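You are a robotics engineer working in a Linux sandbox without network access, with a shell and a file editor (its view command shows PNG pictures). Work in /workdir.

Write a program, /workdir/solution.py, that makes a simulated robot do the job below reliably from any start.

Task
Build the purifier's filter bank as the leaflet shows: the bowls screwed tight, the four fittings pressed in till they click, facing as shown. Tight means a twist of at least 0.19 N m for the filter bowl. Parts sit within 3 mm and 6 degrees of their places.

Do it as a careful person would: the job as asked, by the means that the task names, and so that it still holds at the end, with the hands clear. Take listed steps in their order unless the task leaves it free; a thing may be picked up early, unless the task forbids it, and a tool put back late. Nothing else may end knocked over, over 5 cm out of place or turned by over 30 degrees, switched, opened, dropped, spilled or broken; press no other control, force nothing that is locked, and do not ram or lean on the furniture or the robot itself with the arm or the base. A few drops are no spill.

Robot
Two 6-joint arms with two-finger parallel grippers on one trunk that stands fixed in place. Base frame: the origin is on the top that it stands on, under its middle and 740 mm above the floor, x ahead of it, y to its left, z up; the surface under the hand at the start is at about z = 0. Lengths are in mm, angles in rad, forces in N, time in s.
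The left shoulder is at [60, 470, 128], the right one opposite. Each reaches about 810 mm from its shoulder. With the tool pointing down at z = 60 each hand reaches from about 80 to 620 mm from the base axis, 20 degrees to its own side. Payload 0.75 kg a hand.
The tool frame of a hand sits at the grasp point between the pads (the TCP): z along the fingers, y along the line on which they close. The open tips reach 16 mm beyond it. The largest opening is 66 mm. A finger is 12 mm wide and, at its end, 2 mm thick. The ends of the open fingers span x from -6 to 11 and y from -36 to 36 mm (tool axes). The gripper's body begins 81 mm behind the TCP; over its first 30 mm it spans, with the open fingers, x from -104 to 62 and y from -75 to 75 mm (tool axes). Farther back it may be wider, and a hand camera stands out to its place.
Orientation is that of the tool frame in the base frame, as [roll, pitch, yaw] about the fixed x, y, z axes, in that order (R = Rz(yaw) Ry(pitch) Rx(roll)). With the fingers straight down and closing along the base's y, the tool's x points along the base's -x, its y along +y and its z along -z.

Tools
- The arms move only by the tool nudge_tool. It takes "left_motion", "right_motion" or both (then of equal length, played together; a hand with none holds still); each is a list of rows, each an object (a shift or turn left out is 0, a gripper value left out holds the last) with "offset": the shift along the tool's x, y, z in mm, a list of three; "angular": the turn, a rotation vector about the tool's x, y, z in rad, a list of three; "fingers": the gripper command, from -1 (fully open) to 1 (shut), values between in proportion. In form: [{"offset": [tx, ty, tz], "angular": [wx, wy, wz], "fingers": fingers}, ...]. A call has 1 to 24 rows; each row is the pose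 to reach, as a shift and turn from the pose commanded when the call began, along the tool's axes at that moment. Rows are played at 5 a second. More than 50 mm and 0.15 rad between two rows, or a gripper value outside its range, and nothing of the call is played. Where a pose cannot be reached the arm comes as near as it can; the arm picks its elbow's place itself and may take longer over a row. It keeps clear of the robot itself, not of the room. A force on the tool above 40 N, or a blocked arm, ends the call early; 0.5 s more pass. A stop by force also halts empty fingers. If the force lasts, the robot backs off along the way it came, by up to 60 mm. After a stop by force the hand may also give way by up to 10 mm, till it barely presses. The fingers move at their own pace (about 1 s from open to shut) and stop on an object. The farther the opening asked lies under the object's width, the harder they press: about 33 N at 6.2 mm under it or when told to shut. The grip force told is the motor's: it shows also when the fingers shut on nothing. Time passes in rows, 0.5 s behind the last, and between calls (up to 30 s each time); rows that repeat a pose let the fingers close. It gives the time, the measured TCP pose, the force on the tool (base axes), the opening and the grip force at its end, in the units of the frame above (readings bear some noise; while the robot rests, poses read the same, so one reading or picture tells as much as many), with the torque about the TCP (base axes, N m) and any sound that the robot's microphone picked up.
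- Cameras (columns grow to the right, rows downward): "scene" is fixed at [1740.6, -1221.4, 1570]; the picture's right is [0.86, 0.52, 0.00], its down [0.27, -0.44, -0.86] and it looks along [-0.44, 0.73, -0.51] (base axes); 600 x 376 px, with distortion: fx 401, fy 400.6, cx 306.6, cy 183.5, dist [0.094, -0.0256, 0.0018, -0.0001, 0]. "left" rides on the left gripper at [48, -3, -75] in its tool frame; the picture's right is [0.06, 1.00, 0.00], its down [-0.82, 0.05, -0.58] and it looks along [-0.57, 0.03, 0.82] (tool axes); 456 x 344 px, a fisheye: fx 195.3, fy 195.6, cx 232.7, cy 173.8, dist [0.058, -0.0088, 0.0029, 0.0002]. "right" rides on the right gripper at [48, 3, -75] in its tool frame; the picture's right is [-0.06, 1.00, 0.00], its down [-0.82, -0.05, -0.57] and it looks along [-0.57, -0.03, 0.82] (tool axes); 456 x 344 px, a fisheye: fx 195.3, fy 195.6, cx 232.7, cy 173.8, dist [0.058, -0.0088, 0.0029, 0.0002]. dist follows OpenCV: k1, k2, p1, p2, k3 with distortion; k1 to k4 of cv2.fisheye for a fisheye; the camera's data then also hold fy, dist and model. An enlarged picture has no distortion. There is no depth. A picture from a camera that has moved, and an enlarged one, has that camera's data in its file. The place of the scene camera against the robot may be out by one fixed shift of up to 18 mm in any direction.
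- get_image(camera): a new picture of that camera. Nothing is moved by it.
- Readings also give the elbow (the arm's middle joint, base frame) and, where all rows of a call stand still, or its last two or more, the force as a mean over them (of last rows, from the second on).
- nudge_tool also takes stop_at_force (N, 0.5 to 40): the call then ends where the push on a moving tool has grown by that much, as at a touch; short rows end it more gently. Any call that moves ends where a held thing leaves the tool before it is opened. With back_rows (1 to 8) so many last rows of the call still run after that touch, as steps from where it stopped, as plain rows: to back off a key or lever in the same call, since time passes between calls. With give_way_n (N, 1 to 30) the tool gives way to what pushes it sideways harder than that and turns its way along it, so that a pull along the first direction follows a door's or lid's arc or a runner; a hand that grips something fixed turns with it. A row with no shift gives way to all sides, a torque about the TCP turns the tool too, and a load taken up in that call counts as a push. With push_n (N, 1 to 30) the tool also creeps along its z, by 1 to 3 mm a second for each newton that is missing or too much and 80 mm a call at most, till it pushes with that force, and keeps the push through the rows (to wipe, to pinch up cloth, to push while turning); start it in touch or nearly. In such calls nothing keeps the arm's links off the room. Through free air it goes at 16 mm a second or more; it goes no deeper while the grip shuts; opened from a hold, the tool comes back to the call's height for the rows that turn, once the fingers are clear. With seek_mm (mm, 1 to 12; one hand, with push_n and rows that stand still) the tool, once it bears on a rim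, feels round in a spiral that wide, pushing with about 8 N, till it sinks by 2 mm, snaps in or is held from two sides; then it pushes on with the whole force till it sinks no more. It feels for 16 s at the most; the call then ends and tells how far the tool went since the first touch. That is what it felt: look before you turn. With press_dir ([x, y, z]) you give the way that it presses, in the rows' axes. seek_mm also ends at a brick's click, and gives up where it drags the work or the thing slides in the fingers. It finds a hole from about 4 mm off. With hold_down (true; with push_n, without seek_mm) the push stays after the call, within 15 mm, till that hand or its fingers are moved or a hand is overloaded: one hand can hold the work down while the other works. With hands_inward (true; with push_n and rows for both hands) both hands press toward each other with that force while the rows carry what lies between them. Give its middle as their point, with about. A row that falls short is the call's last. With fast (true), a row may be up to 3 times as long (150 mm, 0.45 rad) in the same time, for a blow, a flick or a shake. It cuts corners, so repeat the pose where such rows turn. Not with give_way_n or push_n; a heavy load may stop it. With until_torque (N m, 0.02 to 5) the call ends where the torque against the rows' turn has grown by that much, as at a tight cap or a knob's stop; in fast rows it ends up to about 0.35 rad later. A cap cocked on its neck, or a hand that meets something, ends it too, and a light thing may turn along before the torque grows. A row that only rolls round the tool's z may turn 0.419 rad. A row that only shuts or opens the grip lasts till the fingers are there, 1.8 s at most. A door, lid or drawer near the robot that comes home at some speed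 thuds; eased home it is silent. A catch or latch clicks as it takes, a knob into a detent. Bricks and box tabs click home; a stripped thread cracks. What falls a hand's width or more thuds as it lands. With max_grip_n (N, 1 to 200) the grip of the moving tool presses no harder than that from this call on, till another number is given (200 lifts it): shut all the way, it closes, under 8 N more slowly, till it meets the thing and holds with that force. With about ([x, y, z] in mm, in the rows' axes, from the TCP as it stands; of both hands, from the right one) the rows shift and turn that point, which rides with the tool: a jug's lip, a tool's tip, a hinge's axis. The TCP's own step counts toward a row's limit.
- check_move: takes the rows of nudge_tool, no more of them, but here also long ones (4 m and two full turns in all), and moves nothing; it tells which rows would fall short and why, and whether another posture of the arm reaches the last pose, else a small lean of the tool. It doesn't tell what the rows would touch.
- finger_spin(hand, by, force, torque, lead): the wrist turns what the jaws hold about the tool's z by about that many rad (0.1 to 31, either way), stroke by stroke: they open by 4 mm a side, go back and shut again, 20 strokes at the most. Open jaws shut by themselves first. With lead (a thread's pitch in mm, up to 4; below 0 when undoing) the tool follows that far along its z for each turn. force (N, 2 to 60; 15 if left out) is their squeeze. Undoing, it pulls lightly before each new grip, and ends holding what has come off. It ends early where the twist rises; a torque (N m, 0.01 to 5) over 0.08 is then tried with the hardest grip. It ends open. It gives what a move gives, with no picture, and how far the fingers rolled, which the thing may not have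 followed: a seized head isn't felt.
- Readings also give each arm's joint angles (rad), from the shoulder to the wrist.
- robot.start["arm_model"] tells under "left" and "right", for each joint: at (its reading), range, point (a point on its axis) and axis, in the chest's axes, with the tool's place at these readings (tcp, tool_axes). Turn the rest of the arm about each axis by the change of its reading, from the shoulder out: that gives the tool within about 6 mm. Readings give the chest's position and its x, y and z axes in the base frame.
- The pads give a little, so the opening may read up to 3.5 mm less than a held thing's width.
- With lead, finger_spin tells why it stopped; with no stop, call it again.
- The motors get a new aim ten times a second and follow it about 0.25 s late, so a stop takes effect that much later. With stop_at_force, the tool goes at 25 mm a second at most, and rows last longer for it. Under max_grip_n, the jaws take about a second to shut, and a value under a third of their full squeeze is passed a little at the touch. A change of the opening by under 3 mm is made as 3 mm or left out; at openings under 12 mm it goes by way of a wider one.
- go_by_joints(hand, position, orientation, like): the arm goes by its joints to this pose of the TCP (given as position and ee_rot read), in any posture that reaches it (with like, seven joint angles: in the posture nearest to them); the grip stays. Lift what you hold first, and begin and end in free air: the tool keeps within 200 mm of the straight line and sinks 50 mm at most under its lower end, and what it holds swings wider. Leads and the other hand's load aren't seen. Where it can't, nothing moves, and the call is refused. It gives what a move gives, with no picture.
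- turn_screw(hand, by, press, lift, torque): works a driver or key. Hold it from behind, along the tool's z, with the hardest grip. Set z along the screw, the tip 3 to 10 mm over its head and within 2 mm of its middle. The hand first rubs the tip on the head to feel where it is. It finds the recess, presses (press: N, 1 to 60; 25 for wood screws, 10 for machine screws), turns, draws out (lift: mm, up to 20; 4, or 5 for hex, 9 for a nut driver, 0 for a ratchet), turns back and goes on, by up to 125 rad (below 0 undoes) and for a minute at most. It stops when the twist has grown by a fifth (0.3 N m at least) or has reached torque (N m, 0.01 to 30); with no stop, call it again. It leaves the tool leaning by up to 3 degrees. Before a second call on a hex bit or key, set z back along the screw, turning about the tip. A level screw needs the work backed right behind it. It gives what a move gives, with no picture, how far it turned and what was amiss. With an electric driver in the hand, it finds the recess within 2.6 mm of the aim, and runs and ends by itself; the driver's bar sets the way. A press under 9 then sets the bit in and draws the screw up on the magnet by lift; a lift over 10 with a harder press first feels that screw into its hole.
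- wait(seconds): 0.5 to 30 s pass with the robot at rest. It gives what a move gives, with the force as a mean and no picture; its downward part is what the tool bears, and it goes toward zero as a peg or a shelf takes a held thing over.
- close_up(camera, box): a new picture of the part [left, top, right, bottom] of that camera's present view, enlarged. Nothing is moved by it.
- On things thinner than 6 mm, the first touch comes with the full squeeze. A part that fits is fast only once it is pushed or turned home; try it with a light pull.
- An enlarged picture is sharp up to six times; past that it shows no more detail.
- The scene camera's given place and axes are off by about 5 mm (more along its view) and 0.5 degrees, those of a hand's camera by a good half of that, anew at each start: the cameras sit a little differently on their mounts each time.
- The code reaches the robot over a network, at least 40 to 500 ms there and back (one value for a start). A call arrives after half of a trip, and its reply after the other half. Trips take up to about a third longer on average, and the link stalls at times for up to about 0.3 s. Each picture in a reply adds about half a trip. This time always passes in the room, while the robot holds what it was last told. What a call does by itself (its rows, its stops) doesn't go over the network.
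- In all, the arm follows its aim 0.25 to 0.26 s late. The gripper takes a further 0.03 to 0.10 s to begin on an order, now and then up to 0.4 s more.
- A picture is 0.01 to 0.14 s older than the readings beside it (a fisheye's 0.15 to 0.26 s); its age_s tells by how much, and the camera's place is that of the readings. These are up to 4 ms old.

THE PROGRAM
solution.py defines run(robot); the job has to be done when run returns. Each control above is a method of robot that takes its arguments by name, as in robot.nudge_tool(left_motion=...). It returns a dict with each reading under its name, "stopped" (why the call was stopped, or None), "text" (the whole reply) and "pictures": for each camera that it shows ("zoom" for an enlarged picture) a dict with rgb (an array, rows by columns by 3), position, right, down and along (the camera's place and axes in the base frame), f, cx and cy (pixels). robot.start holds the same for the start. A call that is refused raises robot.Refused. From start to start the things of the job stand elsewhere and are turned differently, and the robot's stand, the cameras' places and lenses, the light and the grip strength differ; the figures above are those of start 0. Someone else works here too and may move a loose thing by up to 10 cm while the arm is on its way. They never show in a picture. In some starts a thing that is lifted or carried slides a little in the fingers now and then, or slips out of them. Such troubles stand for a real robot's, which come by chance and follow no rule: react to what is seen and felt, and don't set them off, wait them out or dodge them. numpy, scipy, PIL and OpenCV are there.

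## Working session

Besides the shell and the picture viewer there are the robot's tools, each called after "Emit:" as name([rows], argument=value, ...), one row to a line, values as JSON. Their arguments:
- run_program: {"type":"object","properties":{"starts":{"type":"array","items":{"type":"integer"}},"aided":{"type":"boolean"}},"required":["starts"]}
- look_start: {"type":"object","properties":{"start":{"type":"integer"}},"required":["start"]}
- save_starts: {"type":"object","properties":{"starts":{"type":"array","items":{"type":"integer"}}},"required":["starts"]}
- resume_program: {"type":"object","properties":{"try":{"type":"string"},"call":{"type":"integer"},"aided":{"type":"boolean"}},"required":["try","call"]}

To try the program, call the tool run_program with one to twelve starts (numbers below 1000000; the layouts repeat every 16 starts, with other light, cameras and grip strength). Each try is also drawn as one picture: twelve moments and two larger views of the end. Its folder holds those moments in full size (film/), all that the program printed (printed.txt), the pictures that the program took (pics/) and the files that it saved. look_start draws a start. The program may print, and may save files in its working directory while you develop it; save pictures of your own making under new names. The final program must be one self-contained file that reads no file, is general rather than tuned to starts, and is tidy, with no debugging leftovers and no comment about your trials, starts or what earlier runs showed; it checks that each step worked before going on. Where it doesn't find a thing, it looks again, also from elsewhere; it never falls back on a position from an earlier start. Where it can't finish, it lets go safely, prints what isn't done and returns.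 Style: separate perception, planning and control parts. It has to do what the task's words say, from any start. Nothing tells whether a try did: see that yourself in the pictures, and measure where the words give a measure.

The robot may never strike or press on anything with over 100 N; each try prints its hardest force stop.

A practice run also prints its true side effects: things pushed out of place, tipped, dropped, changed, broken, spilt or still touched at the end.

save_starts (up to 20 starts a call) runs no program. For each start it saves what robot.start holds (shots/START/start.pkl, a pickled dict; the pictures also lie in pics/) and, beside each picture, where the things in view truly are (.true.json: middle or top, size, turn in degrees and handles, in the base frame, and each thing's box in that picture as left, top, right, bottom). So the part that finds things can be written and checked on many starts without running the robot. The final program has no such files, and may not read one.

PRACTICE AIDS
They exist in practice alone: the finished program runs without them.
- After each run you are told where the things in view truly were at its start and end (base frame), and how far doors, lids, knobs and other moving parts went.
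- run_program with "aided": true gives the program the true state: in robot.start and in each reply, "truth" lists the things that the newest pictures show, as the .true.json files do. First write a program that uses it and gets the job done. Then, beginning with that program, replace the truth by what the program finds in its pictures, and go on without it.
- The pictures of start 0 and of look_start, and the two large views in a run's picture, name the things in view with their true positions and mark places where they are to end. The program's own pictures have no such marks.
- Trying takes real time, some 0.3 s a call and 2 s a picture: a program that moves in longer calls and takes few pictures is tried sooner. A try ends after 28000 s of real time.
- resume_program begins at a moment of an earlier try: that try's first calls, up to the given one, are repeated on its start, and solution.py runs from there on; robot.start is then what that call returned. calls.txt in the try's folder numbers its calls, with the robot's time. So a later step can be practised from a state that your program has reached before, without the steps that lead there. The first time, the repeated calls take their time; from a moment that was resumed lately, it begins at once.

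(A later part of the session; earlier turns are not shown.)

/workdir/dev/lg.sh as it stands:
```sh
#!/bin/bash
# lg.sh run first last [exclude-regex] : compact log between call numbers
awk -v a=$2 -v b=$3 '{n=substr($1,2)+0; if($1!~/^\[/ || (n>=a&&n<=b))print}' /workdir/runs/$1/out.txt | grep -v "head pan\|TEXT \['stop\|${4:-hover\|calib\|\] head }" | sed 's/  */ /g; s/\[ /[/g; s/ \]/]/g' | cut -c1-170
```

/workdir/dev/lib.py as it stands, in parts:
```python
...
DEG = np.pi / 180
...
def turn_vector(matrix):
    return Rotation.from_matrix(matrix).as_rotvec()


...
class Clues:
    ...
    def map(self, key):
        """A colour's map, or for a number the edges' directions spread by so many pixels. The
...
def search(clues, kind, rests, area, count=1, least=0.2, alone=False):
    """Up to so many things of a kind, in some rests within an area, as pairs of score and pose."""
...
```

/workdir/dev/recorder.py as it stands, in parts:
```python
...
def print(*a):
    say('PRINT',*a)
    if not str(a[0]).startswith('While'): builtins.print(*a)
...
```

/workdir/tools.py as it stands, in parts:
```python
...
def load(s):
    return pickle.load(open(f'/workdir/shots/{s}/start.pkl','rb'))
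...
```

```bash
cd /workdir && bash dev/lg.sh 029_start85 1085 1260 | head -70; cat dev/showv.py
```

```text
[1089 1455s] turned 750 [0.06, 0.03, 0.05, 0.08, 0.07, 0.07, 0.08] 52.7 head [419. -37.1] -2.8
[1128 1499s] tight 920 [0.08, 0.01, 0.06, 0.05, 0.05, 0.04, 0.05, 0.04, 0.02, 0.04, 0.01, 0.08, 0.06, 0.08, 0.09, 0.08, 0.06, 0.06, 0.04, 0.05, 0.15, 0.21, 0.3, 0.34, 0.3
[1133 1503s] fit filter bowl 279 0 178 0.6 [0.3 0.2 -0.1 0. -0.1 -0.] match 0.56
[1133 1503s] fit filter bowl 279 1 178 0.62 [1.6 -0.8 -0.3 -0.5 -0.8 0.] match 0.58
[1133 1503s] seated filter bowl 279 (([0.3, 0.2, 24.9]), ([-0.1, -0.]), 'yaw', -0.0)
[1133 1503s] === STEP blue inlet elbow -123.0 True
[1133 1503s] MOVE 2.4 right [458. -163. 27.] -> (46.1, -123.0) hd/lean [103, 25] w 16
[1136 1509s] fit blue inlet elbow 281 0 182 0.89 [-0.1 0.6 0.3 -0.1 -0.1 1.8] match 0.62
[1136 1509s] seated blue inlet elbow 281 (([-0.1, 0.6, 27.6]), ([-0.1, 0.1]), 'yaw', -72.0)
[1139 1511s] fit blue inlet elbow 283 0 195 0.88 [-0.1 -0.1 -0.3 0.4 0.1 -0.1] match 0.61
[1139 1511s] seated blue inlet elbow 283 (([-0.1, -0.1, 27.4]), ([0.1, -0.4]), 'yaw', -72.1)
[1143 1516s] at grasp [0.8 0.5 1.]
[1144 1517s] gripped 14.6 32.9 [0.6 1. 0.5]
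[1145 1517s] fit blue inlet elbow 284 0 190 0.81 [-0.2 0.1 0.6 -0.5 0.3 -0.9] match 0.55
[1145 1517s] load blue inlet elbow 284 [-0.4 0.1 -0.4 -0. 0.4 1.]
[1147 1521s] low 27.704074425276612 [-1.1 0.6 27.7] F [5.8, 1.8, 0.2]
[1148 1522s] push 0.0 [-1.4 1.1 27.6] lag 3.6 aside [0. 0.] F [-5.1, -4.9, 9.4] 14.6 
[1149 1523s] push 6.0 [-1.5 1. 27.6] lag 3.6 aside [0.7 -0.6] F [-3.2, -4.0, 14.9] 14.6 
[1150 1525s] push 12.0 [-1.6 0.9 27.4] lag 3.4 aside [1.4 -1.1] F [-0.4, -2.5, 23.1] 14.6 
[1151 1526s] TEXT ['heard: snap']
[1151 1526s] push 18.0 [-1.1 0.9 26.2] lag 2.2 aside [2.2 -1.5] F [3.0, -0.4, 28.1] 14.6 snap
[1156 1531s] fit blue inlet elbow 287 0 182 0.87 [-0.2 0.6 -0.1 -0.1 0. -0.3] match 0.65
[1156 1531s] seated blue inlet elbow 287 (([-0.2, 0.6, 25.9]), ([0. , 0.1]), 'yaw', -90.7)
[1156 1531s] === STEP yellow outlet elbow 123.0 True
[1156 1531s] MOVE 4.7 left [604. 249. 6.] -> (46.1, 123.0) hd/lean [-95, 45] w 16
[1159 1540s] fit yellow outlet elbow 288 0 229 0.82 [-2.9 2.1 0.4 -0.4 0. 0.2] match 0.38
[1159 1540s] loose yellow outlet elbow 288 [-2.9 2.1 0.4 -0.4 0. 0.2]
[1161 1542s] fit yellow outlet elbow 289 0 235 0.83 [-0.3 0.2 -0.3 -0.4 -0. -0.] match 0.38
[1161 1542s] loose yellow outlet elbow 289 [-0.3 0.2 -0.3 -0.4 -0. -0.]
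[1166 1548s] at grasp [-0.3 -1.1 -1.]
[1167 1549s] gripped 14.6 33.4 [-0.5 -0.9 -1.2]
[1169 1551s] fit yellow outlet elbow 290 0 220 0.74 [-0.4 1.3 -0.2 -0.4 0. -0.7] match 0.33
[1169 1551s] load yellow outlet elbow 290 [1. -0.5 -0.8 0.5 -0.4 0.5]
[1171 1554s] fit yellow outlet elbow 291 0 215 0.61 [-0.1 -0.4 -0.2 -0.1 -0.1 0.9] match 0.22
[1171 1554s] fit yellow outlet elbow 291 1 212 0.59 [-0.1 -0.4 -0.2 0.1 0. -1.] match 0.26
[1171 1554s] load yellow outlet elbow 291 [-0.2 -0. 0.4 -0.7 -0.1 -0.6]
[1174 1556s] fit yellow outlet elbow 293 0 210 0.59 [-0. -0.1 -0. -0.2 0.1 -0.3] match 0.23
[1174 1556s] fit yellow outlet elbow 293 1 209 0.59 [-0. -0.1 0. -0.3 0.1 -0.4] match 0.23
[1174 1556s] load yellow outlet elbow 293 [-0.1 -0. 0.1 0.3 -0.2 0.1]
[1180 1562s] TRY yellow outlet elbow 0 1.2 [0.3 0.8 -8.8] F [0.5, 0.0, 1.0]
[1181 1564s] low 29.403949751754563 [0.3 0.5 29.3] F [-0.2, 0.4, -0.4]
[1182 1565s] push 0.0 [-0.8 -0.6 27.1] lag 3.1 aside [0. 0.] F [-0.1, 4.2, 10.2] 14.3 
[1183 1566s] push 1.5 [-0.9 -0.6 27.1] lag 3.1 aside [0.4 0.3] F [-1.7, 1.1, 9.6] 14.3 
[1184 1568s] push 7.5 [-0.8 -0.3 27.] lag 3.0 aside [0.9 0.6] F [1.1, 0.1, 16.2] 14.3 
[1185 1569s] TEXT ['heard: snap']
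[1185 1569s] push 13.5 [-0.2 -0.4 26.] lag 2.0 aside [1.3 0.8] F [0.6, 1.3, 21.5] 14.3 snap
[1190 1573s] fit yellow outlet elbow 296 0 217 0.84 [-0. -0.8 0.1 -0.1 -0.1 -6.6] match 0.39
[1190 1573s] seated yellow outlet elbow 296 (([-0. , -0.8, 26.]), ([-0. , 0.1]), 'yaw', 83.4)
[1190 1573s] MOVE 3.0 left [471. 82. 26.] -> (46.1, 123.0) hd/lean [-99, 25] w 16
[1193 1576s] fit yellow outlet elbow 298 0 186 0.73 [-2. -1.4 -1.9 0.7 -0.8 0.1] match 0.58
[1193 1576s] seated yellow outlet elbow 298 (([-1.9, -1.5, 24.1]), ([-0.8, -0.7]), 'yaw', 83.5)
[1196 1578s] fit yellow outlet elbow 300 0 195 0.84 [-1.9 -1.8 0.4 0.1 -0.3 -0.] match 0.62
[1196 1578s] seated yellow outlet elbow 300 (([-1.8, -1.9, 24.6]), ([-0.3, -0.1]), 'yaw', 83.5)
[1198 1581s] at grasp [0.6 0.4 0.6]
[1199 1582s] gripped 14.6 32.7 [0.4 -0. 0.5]
[1200 1582s] fit yellow outlet elbow 301 0 190 0.72 [-0.4 -0.1 1.6 -0.4 0. -0.1] match 0.29
[1200 1582s] load yellow outlet elbow 301 [-0.8 -0.4 -1.3 0. -0.4 0.1]
[1202 1585s] low 26.046473890973914 [-0.5 0.3 26.4] F [6.2, -3.5, 1.8]
[1207 1589s] fit yellow outlet elbow 304 0 182 0.87 [-0.4 -0.9 -0.4 0.1 -0.3 -6.6] match 0.52
[1207 1589s] seated yellow outlet elbow 304 (([-0.4, -0.9, 25.6]), ([-0.3, -0.1]), 'yaw', 83.5)
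[1207 1589s] MOVE 3.4 left [471. 83. 26.] -> (46.1, 123.0) hd/lean [-99, 25] w 16
[1210 1591s] fit yellow outlet elbow 306 0 184 0.85 [-0.2 -1.1 0.2 0.1 -0. -0.6] match 0.56
[1210 1591s] seated yellow outlet elbow 306 (([-0.2, -1.1, 25.8]), ([-0. , -0.1]), 'yaw', 82.9)
[1213 1593s] fit yellow outlet elbow 308 0 194 0.86 [-0.5 -0.9 0. -0. 0.1 0.2] match 0.62
[1213 1593s] seated yellow outlet elbow 308 (([-0.4, -1. , 25.8]), ([0.1, 0.]), 'yaw', 83.1)
[1218 1599s] at grasp [0.2 -0. -0.]
[1219 1600s] gripped 14.6 33.1 [0.2 0.1 -0.3]
[1220 1600s] fit yellow outlet elbow 309 0 195 0.75 [-0.3 0.5 0.6 -0.4 -0. 0.1] match 0.26
[1220 1600s] load yellow outlet elbow 309 [0.2 -0.4 -0.7 -0.1 -0.4 -0.]
[1222 1603s] low 26.21216154073796 [-0.2 0.3 25.8] F [5.3, -3.7, 1.7]
"""showv.py run cols scale i j k... : mosaic of logged views with their last fits -> view/a.png (o = with overlay)"""
from sf import *
SH={k.name:k.shape for k in (HEAD,LEAFLET,TRAY,*LEAST_MATCH)}; SH.update(HOLDER=HOLDER,PEG=PEG)
def bodies_of(f): return Body(SH[f['name']],Pose(*f['pose']),f['spread']),[Body(SH[n],Pose(p,R)) for n,p,R in f['others']]
if __name__=='__main__':
    cols=int(sys.argv[2]); sc=float(sys.argv[3]); ims=[]; d=loadrun(sys.argv[1])
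    for a in sys.argv[4:]:
        if 'start' in a: d=loadrun(a); continue
        o=a.endswith('o'); a=a.strip('o')
        for k in (range(int(a.split(':')[0]),min(int(a.split(':')[1] or 9999),len(d['views']))) if ':' in a else [int(a)]):
            v=d['views'][k]; i=v['rgb'].copy(); fs=[f for f in d.get('fits',[]) if f['view']==k]
            if o and fs: b,others=bodies_of(fs[-1]); i=overlay(mkview(v),[b],1,8,others=others)
            if sc!=1: i=cv2.resize(i,None,fx=sc,fy=sc,interpolation=cv2.INTER_AREA if sc<1 else cv2.INTER_CUBIC)
            cv2.putText(i,f"{k} {v['side'][0]} c{v['call']}",(3,14),0,0.5,(255,0,255),1); ims.append(i)
    save('a.png',mosaic(ims,cols))
```

```bash
cd /workdir/dev && export OMP_NUM_THREADS=1 && cat sf.py | head -40; cat rw.py; cat ../src/50_control.py
```

```text
"""offline shape fitting"""
import sys,pickle,cv2,numpy as np
sys.path[:0]=['/workdir','/workdir/dev']
from lib import *
from tools import save,mosaic
np.set_printoptions(suppress=True,linewidth=200,precision=2)
def loadrun(r):
    d=pickle.load(open(f'/workdir/runs/{r}/log.pkl','rb'))
    for v in d['views']:
        if 'png' in v: v['rgb']=cv2.imdecode(v['png'],1)
    return d
def mkview(d):
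    v=View(d,Pose(d['p'],d['R'])); v.q=d['q']; v.tool=Pose(*d['tool']); v.opening=d['opening']; v.side=d['side']; return v
def overlay(v,bodies,sc=2,spacing=5,col=(255,0,255),others=None,img=None):
    im=cv2.resize(v.rgb.astype(np.uint8),None,fx=sc,fy=sc,interpolation=cv2.INTER_CUBIC) if img is None else img
    for b in bodies:
        p,t=visible_edges(v,b,bodies if others is None else others,spacing)
        for u in v.pixels(p): cv2.circle(im,tuple(np.round((u+.5)*sc-.5).astype(int)),1,col,-1)
    return im
def shapefit(views,make,params,free,reaches=(14,10,6,4,3,3),sig=0.5):
    """make(params)->(Shape,Pose). free: names. each view gets a small camera shift."""
    params=dict(params); base=[v.pose for v in views]; off=np.zeros((len(views),3))
    def pts(par,k,o,step):
        s,pose=make(par); v=views[k]; eye=pose.local(base[k].p+o)
        return s,pose,eye
    for reach in reaches:
        J=[];r=[];F=[]
        for k,v in enumerate(views):
            v.pose=base[k].shifted(off[k])
            s,pose=make(params); eye=pose.local(v.pose.p)
            step=4*np.linalg.norm(pose.p-v.pose.p)/v.f
            P,T=s.edges(eye,step); keep=~s.hides(P,eye,-0.25); W=pose.at(P); keep&=v.shows(v.pixels(W))
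            N=edge_normals(v,W,T@pose.R.T); px=v.pixels(W)
            o,found=nearest_edges(v,px,N,reach)
            cols=[]
            for n in free:
                for h in (1e-3,-1e-3,1e-5):
                    s2,p2=make({**params,n:params[n]+h}); P2,_=s2.edges(p2.local(v.pose.p),step)
                    if len(P2)==len(P): break
                cols.append(((v.pixels(p2.at(P2))-px)*N).sum(1)/h)
"""rebuild worlds from logs"""
from sf import *
import lib,glob,re,time
lib.note=lambda *a:None
def U(p): return None if p is None else Pose(*p)
def fullview(d,k):
    v=mkview(d['views'][k]); v.index=k
    for piece in finger_pieces(v.opening,1.5): v.cover(v.tool.at(piece),v.clear)
    return v
def states(r): return sorted((int(p.split('_')[-1][:-4]),p) for p in glob.glob(f'/workdir/runs/{r}/state_*'))
def world_at(r,call,trays=None):
    s=pickle.load(open([p for c,p in states(r) if c<=call][-1],'rb')); w=World(); w.head,w.leaflet=U(s['head']),U(s['leaflet'])
    w.trays=[U(t) for t in s['trays']] if 'trays' in s else trays or []
    kinds=[k for k,_ in STEPS]
    if len(s['parts'])<len(kinds): print('  (parts removed)')
    for p,(pose,seat,done,near,*more) in zip(w.parts,s['parts']): p.pose,p.seat,p.done,p.near=U(pose),seat,done,near
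    w.holders=[Body(PEG if peg else HOLDER,U(p)) for peg,p in s['holders']]
    return w,s
class Rb:
    def __init__(s,start): s.start=start
def job_for(w,s):
    j=Job(Rb(s['start'])); j.world.__dict__.update(w.__dict__)
    for a,(e,sag,c,step,*cast) in zip(j.arms,s['arms']): a.model.errors=e
    return j
# ======================================================================================
# Control
# ======================================================================================


class Trouble(Exception):
    """A step did not work out."""


class Stopped(Trouble):
    """A move was cut short."""


class HeadLost(Trouble):
    """The head has to be searched for."""


class Cramped(Trouble):
    """No arm gets at something with the head where it is."""


class Hopeless(Exception):
    """The job cannot go on."""


class Link:
    """The calls to the robot, its latest readings and the sounds that it has heard."""

    ROWS_A_CALL = 24

    def __init__(self, robot):
        self.robot, self.readings, self.sounds = robot, robot.start, ""

    def call(self, name, **arguments):
        try:
            reply = getattr(self.robot, name)(**arguments)
        except self.robot.Refused as refusal:
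            raise Trouble(f"the robot refused {name}: {refusal}") from None
        if "left_position" in reply:
            self.readings = reply
        self.sounds += str(reply.get("heard", ""))
        return reply

    def nudge(self, motions, opening=None, **options):
        """Sends, for one arm or for both, a list of commanded poses as rows."""
        fingers = {} if opening is None else {"fingers": float(np.clip(1 - 2 * opening / FULL_OPENING, -1, 1))}
        for first in range(0, max(map(len, motions.values())), self.ROWS_A_CALL):
            batches = {arm: poses[first:first + self.ROWS_A_CALL] for arm, poses in motions.items()}
            rows = {f"{arm.side}_motion": [{"offset": step.p.tolist(), "angular": turn_vector(step.R).tolist(), **fingers}
                                           for step in (arm.commanded.inverse() @ pose for pose in batch)]
                    for arm, batch in batches.items()}
            stopped = self.call("nudge_tool", **rows, **options)["stopped"]
            for arm, batch in batches.items():
                arm.commanded = arm.kinematics.forward(arm.q - arm.sag) if stopped else batch[-1]
                arm.in_step = arm.in_step and not stopped
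            if stopped:
                raise Stopped(stopped)


class Arm:
    """Moves one hand along true poses.

    A soft joint rests off its aim by a sag that wanders slowly, and trails it by a friction
    band in the way that it moves. Both are added to the aims, and the sag is learnt anew after
    each move through free air."""

    SAG = np.array([0.0, 0.022, 0.007, 0.0, 0.001, 0.0])
    BAND = np.array([0.002, 0.019, 0.005, 0.0015, 0.003, 0.002])
    STIFFNESS = np.array([200.0, 185.0, 315.0, 95.0, 150.0, 20.0])
    ROW_MM, ROW_RAD, ROW_TIME = 48.0, 0.145, 0.2
    FAST = 190.0
    BLOCKED = 12.0   # the upward force in N that friction alone does not account for
    WIDE_BOX = (112, 4, 352, 204)

    def __init__(self, link, side):
        self.link, self.side, self.sign = link, side, 1 if side == "left" else -1
        start = link.robot.start
        self.kinematics = Kinematics(np.add(start["chest position"], start["arm_model"][side]["point"][1]))
        self.model = ArmModel(self.kinematics, self.read_pose().inverse() @ camera_pose(start["pictures"][side]))
        self.sag = self.SAG.copy()
        self.commanded, self.in_step = self.read_pose(), False
        self.load, self.cast = None, np.zeros(3)

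    # -- readings ------------------------------------------------------------------------

    def reading(self, name):
        return self.link.readings[f"{self.side}_{name}"]

    def read_pose(self):
        return Pose(self.reading("position"), Rotation.from_euler("xyz", self.reading("ee_rot")).as_matrix())

    @property
    def q(self):
        return self.kinematics.inverse(self.read_pose())

    @property
    def tool(self):
        return self.model.tool(self.q)

    @property
    def opening(self):
        return self.reading("grip_width")

    @property
    def twist(self):
        """The torque in N m that resists a clockwise turn about the upright, from the wrist's roll."""
        axis = self.read_pose().axis
        return float(np.dot(self.reading("ft_torque"), axis) / axis[2])

    def grips(self, width):
        return width - 4.5 < self.opening < width + 2

    def box_round(self, points, border):
        """The part of this hand's picture that takes in some points and some pixels round them."""
        lens = self.link.robot.start["pictures"][self.side]
        size = np.array(lens["rgb"].shape[1::-1])
        pixels = np.clip(lens_pixels(lens, self.tool @ self.model.mount, points), 0, size)
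        low, high = pixels.min(0) - border, pixels.max(0) + border
        grow = np.maximum(76 - (high - low), 0) / 2
        return np.r_[np.maximum(low - grow, 0), np.minimum(high + grow, size)]

    def look(self, points=None, border=12):
        """A close view of some points from this hand's camera, or else a wide one."""
        box = self.WIDE_BOX if points is None else self.box_round(points, border)
        picture = self.link.call("close_up", camera=self.side, box=[int(round(b)) for b in box])["pictures"]["zoom"]
        q = self.model.readings_of(picture)
        view = View(picture, self.model.tool(q) @ self.model.mount, self.cast)
        view.q, view.tool = q, self.model.tool(q)
        for piece in finger_pieces(self.opening, 1.5):
            view.cover(view.tool.at(piece), view.clear)
        return view

    # -- moves ---------------------------------------------------------------------------

    def travel(self, tool):
        """Goes to a pose by the joints, which also makes the commanded pose known."""
        commanded = self.kinematics.forward(self.model.readings(tool) - self.sag)
        reply = self.link.call("go_by_joints", hand=self.side, position=commanded.p.tolist(),
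                               orientation=Rotation.from_matrix(commanded.R).as_euler("xyz").tolist())
        self.commanded, self.in_step = commanded, not reply["stopped"]
        if reply["stopped"]:
            self.commanded = self.kinematics.forward(self.q - self.sag)
            raise Stopped(reply["stopped"])

    def aims(self, path):
        """The joints' aims that make them go through some readings."""
        aims, anchor, way = [], self.q, np.zeros(6)
        for q in path:
            moving = np.abs(q - anchor) > 0.0012
            way = np.where(moving, np.sign(q - anchor), way)
            anchor = np.where(moving, q, anchor)
            aims.append(q - self.sag + way * self.BAND)
        return aims

    def play(self, aims, opening=None, **options):
        """Sends joint aims, in rows that are short enough."""
        poses, last = [], self.commanded
        for aim in aims:
            pose = self.kinematics.forward(aim)
            twist = last.twist_to(pose)
            count = int(max(np.linalg.norm(twist[:3]) / self.ROW_MM, np.linalg.norm(twist[3:]) / self.ROW_RAD)) + 1
            poses += [last.twisted(twist * (i + 1) / count) for i in range(count)]
            last = pose
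        self.link.nudge({self: poses}, opening, **options)

    def follow(self, path, rest=1, opening=None, free=True, **options):
        """Goes through joint readings, one a row. A free move is one that is not meant to touch."""
        aims = self.aims(path)
        self.play(aims + aims[-1:] * rest, opening, **options)
        if free and self.reading("wrist_force")[2] > self.BLOCKED:
            raise Stopped(f"the {self.side} hand has met something")
        if free:
            miss = self.q - path[-1]
            self.sag = self.SAG + np.clip(self.sag + 0.6 * miss - self.SAG, -0.012, 0.012)
            self.in_step = self.in_step and np.abs(miss).max() < 0.035

    def line(self, start, end, speed):
        """The readings, one a row, along a straight line."""
        twist = start.twist_to(end)
        count = int(np.ceil(twist_length(twist) / (self.ROW_TIME * speed) - 0.01))
        return [self.model.readings(start.twisted(twist * (i + 1) / count)) for i in range(count)]

    def arc(self, start, end):
        """The readings, one a row, of a move in which all joints turn evenly."""
        a, b = self.model.readings(start), self.model.readings(end)
        tools = [self.kinematics.forward(q) for q in np.linspace(a, b, 7)]
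        longest = max(twist_length(first.twist_to(second)) for first, second in zip(tools, tools[1:]))
        return list(np.linspace(a, b, int(6 * longest / (self.ROW_TIME * self.FAST)) + 2)[1:])

    def move(self, *poses, speed=150.0, **options):
        """Takes the tool along straight lines through these poses."""
        path = [q for a, b in zip((self.tool, *poses), poses) for q in self.line(a, b, speed)]
        self.follow(path or [self.model.readings(poses[-1])], **options)

    def settle(self, tool, point, tolerance, tries=3):
        """Corrects the hand till a point that it carries lies near enough to where this pose puts it."""
        for _ in range(tries):
            if np.linalg.norm(self.tool.at(tool.local(point)) - point) < tolerance:
                return
            self.move(tool)

    def give(self, point, force):
        """How far the joints give when a point of the hand presses down with a force."""
        return self.kinematics.jacobian(self.q, point)[2] * -force / 1000 / self.STIFFNESS

    def hardness(self, point):
        """The force in N with which a point of the hand presses for each mm that it is held up."""
        return float(-1 / (self.kinematics.jacobian(self.q, point)[2] @ self.give(point, 1.0)))

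    def press(self, tools, point, force):
        """Goes through poses, one a row, while a point of the hand presses down with a force."""
        aims = np.array(self.aims([self.model.readings(tool) for tool in tools])) + self.give(point, force)
        self.play([*aims, aims[-1]])

    def relax(self):
        """Takes the strain off the arm, so that it does not spring when it lets go."""
        self.move(self.tool, free=False)

    def grip(self, opening):
        self.link.nudge({self: [self.commanded] * 2}, opening)


def move_together(ends, speed):
    """Takes both hands along straight lines to their ends in the same time."""
    starts = {arm: arm.tool for arm in ends}
    twists = {arm: starts[arm].twist_to(end) for arm, end in ends.items()}
    count = int(max(map(twist_length, twists.values())) / (Arm.ROW_TIME * speed)) + 1
    shares = [*np.linspace(0, 1, count + 1)[1:], 1.0]
    paths = {arm: [arm.model.readings(starts[arm].twisted(twists[arm] * share)) for share in shares] for arm in ends}
    next(iter(ends)).link.nudge({arm: [arm.kinematics.forward(aim) for aim in arm.aims(paths[arm])] for arm in ends})
```

```bash
cd /workdir/dev && export OMP_NUM_THREADS=1 && cat > t60.py <<'EOF'
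from sf import *
d=pickle.load(open(f'/workdir/runs/{sys.argv[1]}/log.pkl','rb')); name=sys.argv[2]; side=sys.argv[3]
R0=None
for i in range(int(sys.argv[4]),int(sys.argv[5])):
    n,k,r,cmd,_=d['log'][i-1]
    if side+'_position' not in r: 
        t={x['name']:x for x in r.get('truth',[])}
        print(i,n,[(a[:6],t[a]['middle'],t[a].get('turn')) for a in (name,'filter head') if a in t]); continue
    R=Rotation.from_euler('xyz',r[side+'_ee_rot']).as_matrix()
    if R0 is None: R0=R
    t={x['name']:x for x in r.get('truth',[])}
    print(i,n,len(k.get(side+'_motion',[])),'rot',turn_vector(R@R0.T)/DEG,'cmd(prev)',turn_vector(cmd[side][1]@R0.T)/DEG,'T',np.round(r[side+'_ft_torque'],2),r[side+'_grip_width'],[(a[:6],t[a].get('turn')) for a in (name,'filter head') if a in t])
EOF
python3 t60.py 029_start85 "outlet elbow" left 1197 1208; python3 - <<'EOF'
import pickle
d=pickle.load(open('/workdir/runs/029_start85/log.pkl','rb'))
print(d['log'][1199][2]['truth'][:2])
EOF
grep -h "seated.*elbow\|seated.*gauge\|snap'" ../runs/029_start*/out.txt | grep -A1 snap | grep seated | sed 's/.*seated //; s/ [0-9]* (.*yaw.,//' | awk '{printf "%s | ", $0}'; cd .. ; grep -c "MOVE" runs/029_start*/out.txt
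```

```text
1197 nudge_tool 4 rot [0. 0. 0.] cmd(prev) [-0.09 -0.79 -0.03] T [ 0.08  0.05 -0.03] 25.2 [('filter', None)]
1198 nudge_tool 2 rot [-0.51 -0.14  0.13] cmd(prev) [-0.76 -0.38 -0.15] T [ 0.07  0.09 -0.05] 25.2 [('filter', None)]
1199 nudge_tool 2 rot [-0.51 -0.14 -0.1 ] cmd(prev) [-1.3  -0.94 -0.2 ] T [0.   0.01 0.07] 14.6 [('filter', None)]
[{'name': 'filter head', 'centre': [418.0, -37.0, 24.0], 'size': [300.0, 132.0, 47.0], 'yaw': 87.0, 'tilt': 0, 'foot_top_z': [0.0, 47.0]}, {'name': 'core tube', 'centre': [396.0, -119.0, 73.0], 'size': [18.0, 18.0, 96.0], 'yaw': -19.0, 'tilt': 0, 'foot_top_z': [25.0, 121.0]}]
blue inlet elbow -91.0) | yellow outlet elbow 90.0) | pressure gauge -0.2) | blue inlet elbow -91.6) | blue inlet elbow -89.8) | yellow outlet elbow 90.3) | pressure gauge -0.0) | blue inlet elbow -90.3) | blue inlet elbow -91.0) | yellow outlet elbow 90.4) | pressure gauge -0.1) | blue inlet elbow -91.1) | blue inlet elbow -90.7) | yellow outlet elbow 83.4) | blue inlet elbow -90.3) | yellow outlet elbow 90.7) | pressure gauge -0.6) | blue inlet elbow -91.1) | blue inlet elbow -90.6) | yellow outlet elbow 90.3) | pressure gauge -0.4) | blue inlet elbow -90.9) | blue inlet elbow -90.3) | yellow outlet elbow 90.3) | pressure gauge -0.3) | blue inlet elbow -90.8) | blue inlet elbow -89.7) | yellow outlet elbow 90.3) | pressure gauge 0.3) | blue inlet elbow -90.0) | blue inlet elbow -90.2) | yellow outlet elbow 90.1) | pressure gauge -0.4) | blue inlet elbow -91.0) | blue inlet elbow -89.8) | yellow outlet elbow 90.4) | pressure gauge -0.4) | blue inlet elbow -90.2) | runs/029_start80/out.txt:9
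runs/029_start81/out.txt:22
runs/029_start82/out.txt:21
runs/029_start83/out.txt:23
runs/029_start85/out.txt:35
runs/029_start86/out.txt:22
runs/029_start87/out.txt:22
runs/029_start89/out.txt:22
runs/029_start91/out.txt:21
runs/029_start93/out.txt:16
runs/029_start94/out.txt:23
runs/029_start95/out.txt:22Traceback (most recent call last):
  File "/workdir/dev/t60.py", line 8, in <module>
    print(i,n,[(a[:6],t[a]['middle'],t[a].get('turn')) for a in (name,'filter head') if a in t]); continue
                      ~~~~^^^^^^^^^^
KeyError: 'middle'
```

```bash
cd /workdir/dev && export OMP_NUM_THREADS=1 && bash lg.sh 029_start80 350 388 | head -30; python3 showv.py 029_start80 4 0.6 116 118 119 120 122 124 126 128
```

```text
[350 640s] fit rubber seal 109 0 134 0.98 [-1.4 -0.7 -0.1 0.2 -0.1 -0.] match 0.42
[350 640s] seated rubber seal 109 (([-1.5, -0.6, 25.]), ([-0.1, -0.2]), 'yaw', 60.0)
[350 640s] === STEP rubber seal 82.0 True
[350 640s] MOVE 0.6 left [441. 353. 4.] -> (-17.0, 82.0) hd/lean [-10, 15] w 7.8
[353 650s] fit rubber seal 110 0 187 0.97 [-0.5 -0.7 -1.2 -0. 0.2 0.] match 0.69
[353 650s] loose rubber seal 110 [-0.5 -0.7 -1.2 -0. 0.2 0.]
[355 653s] fit rubber seal 111 0 181 0.98 [-0.1 0.1 -0. -0. 0.2 0.] match 0.67
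[355 653s] loose rubber seal 111 [-0.1 0.1 -0. -0. 0.2 0.]
[357 657s] at grasp [-0.9 0.2 -0.7]
[358 659s] gripped 6.7 32.7 [0.2 -1.5 -0.6]
[360 661s] fit rubber seal 112 0 119 0.75 [1.6 -1. 0.2 0.1 -0.1 -0.] match 0.47
[360 661s] load rubber seal 112 [-1.7 -0.7 0.3 -0.1 -0.1 0.]
[362 666s] fit rubber seal 113 0 119 0.97 [-0. 0. 0.1 0. -0. 0.] match 0.51
[362 666s] load rubber seal 113 [0. -0. -0.1 -0. -0. -0.]
[365 669s] fit rubber seal 115 0 119 0.96 [-0. 0. 0. -0. -0. 0.] match 0.51
[365 669s] load rubber seal 115 [0. 0. -0. -0. -0. -0.]
[369 675s] push 0.0 [1.2 -1.3 121.] lag 1.8 aside [0. 0.] F [2.1, -3.7, 8.3] 6.7 
[370 677s] push 0.9 [-0.2 0.2 120.8] lag 4.8 aside [-0.6 0.6] F [-0.3, -0.4, 8.3] 6.7 
[371 679s] push 3.9 [-0. -0.4 119.7] lag 3.7 aside [-0.5 0.6] F [-0.1, 0.4, 9.5] 6.7 
[372 681s] push 5.0 [0.7 0.1 118.9] lag 2.9 aside [-0.5 0.8] F [1.7, -3.6, 11.8] 6.7 
[377 686s] fit rubber seal 118 0 186 0.39 [-1.8 -0.6 0.2 -0.1 -0.3 0.] match 0.49
[377 686s] fit rubber seal 118 1 182 0.97 [0.6 -0.7 -1.4 8.6 -22. 0.] match 0.68
[377 686s] seated rubber seal 118 (([0.6, -0.7, 117.5]), ([-21.5, -7.9]), 'yaw', -51.6)
[377 686s] PUSH 0.1 left hd/lean [-49, 10]
[387 706s] gripped 30.1 [0.4 2. 0.4] slant -8 24
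```

View /workdir/view/a.png

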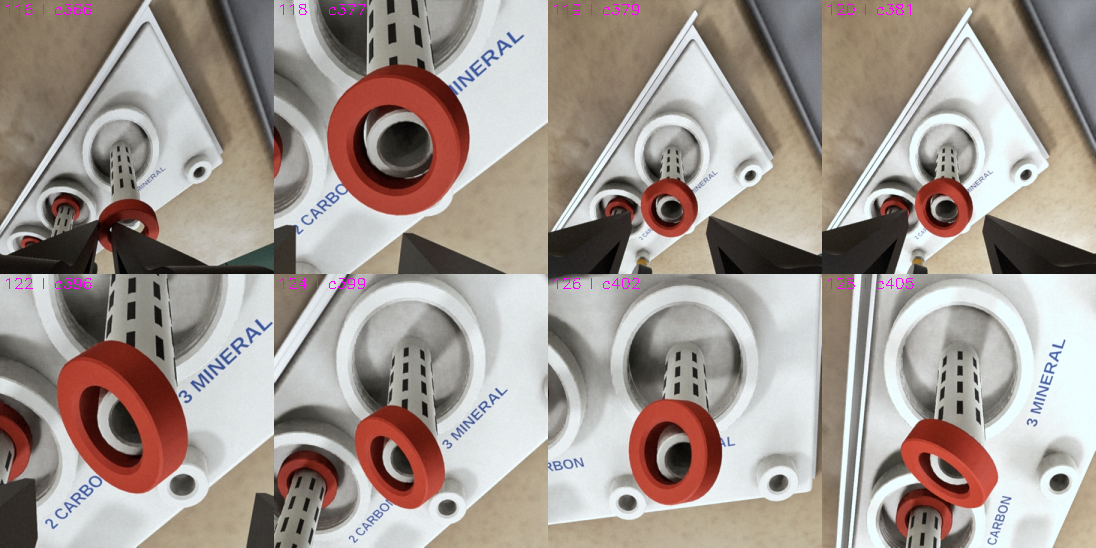

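```bash
cd /workdir/dev && export OMP_NUM_THREADS=1 && sed -i "s/t\[a\]\['middle'\]/t[a]['centre']/; s/get('turn')/get('yaw')/g" t60.py && python3 t60.py 029_start85 "outlet elbow" left 1199 1208; cat > t61.py <<'EOF'
import re,glob,sys
for f in sorted(glob.glob(f'/workdir/runs/{sys.argv[1]}_start*/out.txt')):
    L=open(f).read().split('\n'); out=[]; step=None; lean=None; last=None; mode=None
    for l in L:
        if '=== STEP' in l: step=l.split('STEP ')[1]
        if not step or 'rubber' not in step: continue
        if ' MOVE ' in l: lean=l.split('hd/lean')[1].split(']')[0].split(',')[1]; mode='M'
        if ' PUSH ' in l: mode='P'
        if '  push ' in l:
            m=re.search(r'push (\S+) \[(.*?)\]',l); last=(float(m[1]),float(m[2].split()[2]))
        if 'seated rubber' in l and mode:
            n=re.findall(r'-?\d+\.\d*',l.split('seal')[1])
            if n:
                n=list(map(float,n)); out.append(f"{'| L'+lean.strip() if mode=='M' else ''} f{last[0]:.0f}@{last[1]:.0f}>{n[2]:.0f}/{(n[3]**2+n[4]**2)**.5:.0f}°")
            else: out.append(' NONE')
            mode=None
    print(f.split('/')[-2][-2:],''.join(out))
EOF
python3 t61.py 029; python3 t61.py 027
```

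```text
1199 nudge_tool 2 rot [0. 0. 0.] cmd(prev) [-0.8 -0.8 -0.1] T [0.   0.01 0.07] 14.6 [('filter', 87.0)]
1200 close_up [('filter', [418.0, -37.0, 24.0], 87.0)]
1201 close_up [('filter', [418.0, -37.0, 24.0], 87.0)]
1202 nudge_tool 5 rot [0.34 0.25 6.09] cmd(prev) [-0.8 -0.8 -0.1] T [ 0.05  0.14 -0.21] 14.3 [('filter', 87.0)]
1203 nudge_tool 2 rot [0.21 0.17 6.26] cmd(prev) [-1.11 -1.56  6.74] T [ 0.26  0.26 -0.08] 14.3 [('filter', 87.0)]
1204 nudge_tool 2 rot [0.21 0.17 6.14] cmd(prev) [-0.89 -1.    5.97] T [ 0.01  0.01 -0.02] 25.5 [('filter', 87.0)]
1205 nudge_tool 6 rot [0.19 0.7  5.48] cmd(prev) [-0.89 -1.    5.97] T [-0.07 -0.06  0.04] 25.5 [('filter', 87.0)]
1206 close_up [('filter', [418.0, -37.0, 24.0], 87.0)]
1207 close_up [('filter', [418.0, -37.0, 24.0], 87.0)]
80 | L40 f4@119>118/1° f8@33>33/0° f15@25>25/0°| L33 f4@120>119/0° f8@32>32/0° f16@25>25/0°| L15 f5@119>118/23° NONE
81 | L33 f4@118>117/1° f9@33>34/1° f17@25>25/0°| L15 f5@119>118/1° f11@32>33/1° f19@26>25/0°| L15 f0@119>118/1° f13@32>33/0° f22@26>25/0°
82 | L33 f4@119>118/1° f6@32>33/2° f11@25>25/0°| L15 f3@118>118/1° f12@32>33/1° f19@25>25/0°| L15 f4@119>119/1° f10@33>33/3° f16@25>25/0°
83 | L40 f4@119>119/1° f11@31>31/0° f13@26>25/0°| L33 f2@118>118/1° f11@32>33/1° f18@25>25/0°| L15 f5@117>117/0° f9@32>32/1° f14@25>25/0°
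85 | L40 f3@118>118/3° f7@32>31/3° f11@25>25/0°| L33 f0@118>118/2° f11@34>32/3° f15@25>25/0°| L15 f1@118>118/1° f16@82>84/11° f14@34>34/2° f16@27>26/2°
86 | L33 f1@118>118/1° f18@31>33/11° f18@31>32/2° f13@25>25/0°| L15 f1@118>118/4° f9@33>33/3° f16@26>25/0°| L15 f1@118>118/1° f16@32>36/3° f34@34>34/13° f34@34>34/3° f17@25>25/0°
87 | L33 f4@117>117/1° f14@31>32/1° f23@25>25/0°| L25 f1@118>118/1° f15@92>91/2° f13@31>33/2° f26@24>25/0°| L15 f1@119>119/1° f14@32>31/1° f20@25>25/0°
89 | L33 f0@118>118/1° f20@30>32/10° f12@25>25/0°| L25 f4@119>118/0° f6@32>33/1° f13@25>25/0°| L15 f0@118>118/0° f7@32>33/1° f13@26>25/0°
91 | L33 f1@118>118/0° f6@35>36/1° f12@24>25/0°| L15 f1@118>118/1° f8@32>34/1° f13@25>25/0°| L15 f1@118>118/1° f8@32>33/1° f18@25>25/0°
93 | L33 f5@119>119/0° f12@31>31/0° f18@25>25/0°| L25 f1@118>118/1° f17@38>38/1° f21@25>25/0°| L15 f2@118>117/1° f12@32>34/2° f17@25>25/0°
94 | L40 f5@119>118/1° f9@32>32/1° f34@29>30/13° f24@25>25/2°| L25 f5@121>117/19° f8@32>32/1° f17@25>25/0°| L15 f4@119>119/0° f8@32>33/1° f16@25>25/0°
95 | L33 f2@119>118/1° f8@32>31/1° f13@24>25/0°| L15 f3@118>118/1° f18@100>102/9° f15@32>34/4° f23@27>25/1°| L15 f4@119>119/1° f6@33>33/0° f34@30>30/13° f34@26>25/0°
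32 | L40 f10@119>120/2° f18@32>32/1° f32@27>26/3° NONE
45  NONE NONE
46 | L40 f10@118>118/0° f4@32>34/0°
53 | L40 f10@120>119/2° f15@30>31/3° f18@24>25/0°| L33 f10@118>118/1° f5@33>33/1° f11@25>25/1°| L15 f10@117>117/1° f12@34>36/2° f8@26>25/0°
54 | L33 f10@117>117/1° f11@32>32/1° f15@25>25/1°| L15 f10@118>118/1° f11@32>33/0° f34@28>28/10° f16@26>25/0°| L15 f10@117>118/4° f5@34>34/3° f13@26>25/0°
55 | L33 f2@117>116/6° f7@32>32/1° f12@24>25/0°| L25 f1@116>116/8° f8@32>32/1° f16@25>25/1°| L15 f10@117>117/1° f8@31>32/0° f16@25>25/0°
57 | L33 f4@117>117/1° f10@32>32/1° f17@25>25/0°| L25 f4@117>117/1° f12@31>32/1° f19@25>25/0°| L15 f3@117>117/0° f6@34>35/1° f13@25>25/0°
58 | L33 f10@118>119/2° f10@35>36/2° f18@24>25/0°| L15 f4@116>116/4° f13@32>34/3° f21@26>24/0°| L15 f9@118>118/1° f6@32>34/1° f34@31>30/12° f34@30>28/13° f12@26>25/0°
59 | L33 f10@118>118/1° f8@32>33/1° f15@24>25/0°| L15 f10@117>117/1° f12@31>30/1° f17@26>26/2°| L15 f2@117>117/1° f10@32>31/1° f15@25>25/0°
63 | L33 f10@118>117/2° f9@33>32/1° f17@25>25/0°| L15 f6@116>117/1° f10@32>34/1° f22@25>25/0°| L15 f10@117>118/2° f7@34>32/1° f11@25>25/0°
65 | L33 f10@119>118/1° f6@31>31/1° f14@25>25/1°| L15 f4@117>117/1° f10@33>30/1° f11@26>25/1°| L15 f10@118>118/1° f15@36>37/2° f34@29>28/6° f17@26>25/0°
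67 | L40 f4@116>116/0° f6@32>32/1° f15@25>25/0°| L33 f10@118>118/1° f16@33>33/0° f23@27>27/1° f6@26>26/3°| L15 f10@118>118/1° f14@44>46/1° f13@34>34/1° f21@25>25/0°
```

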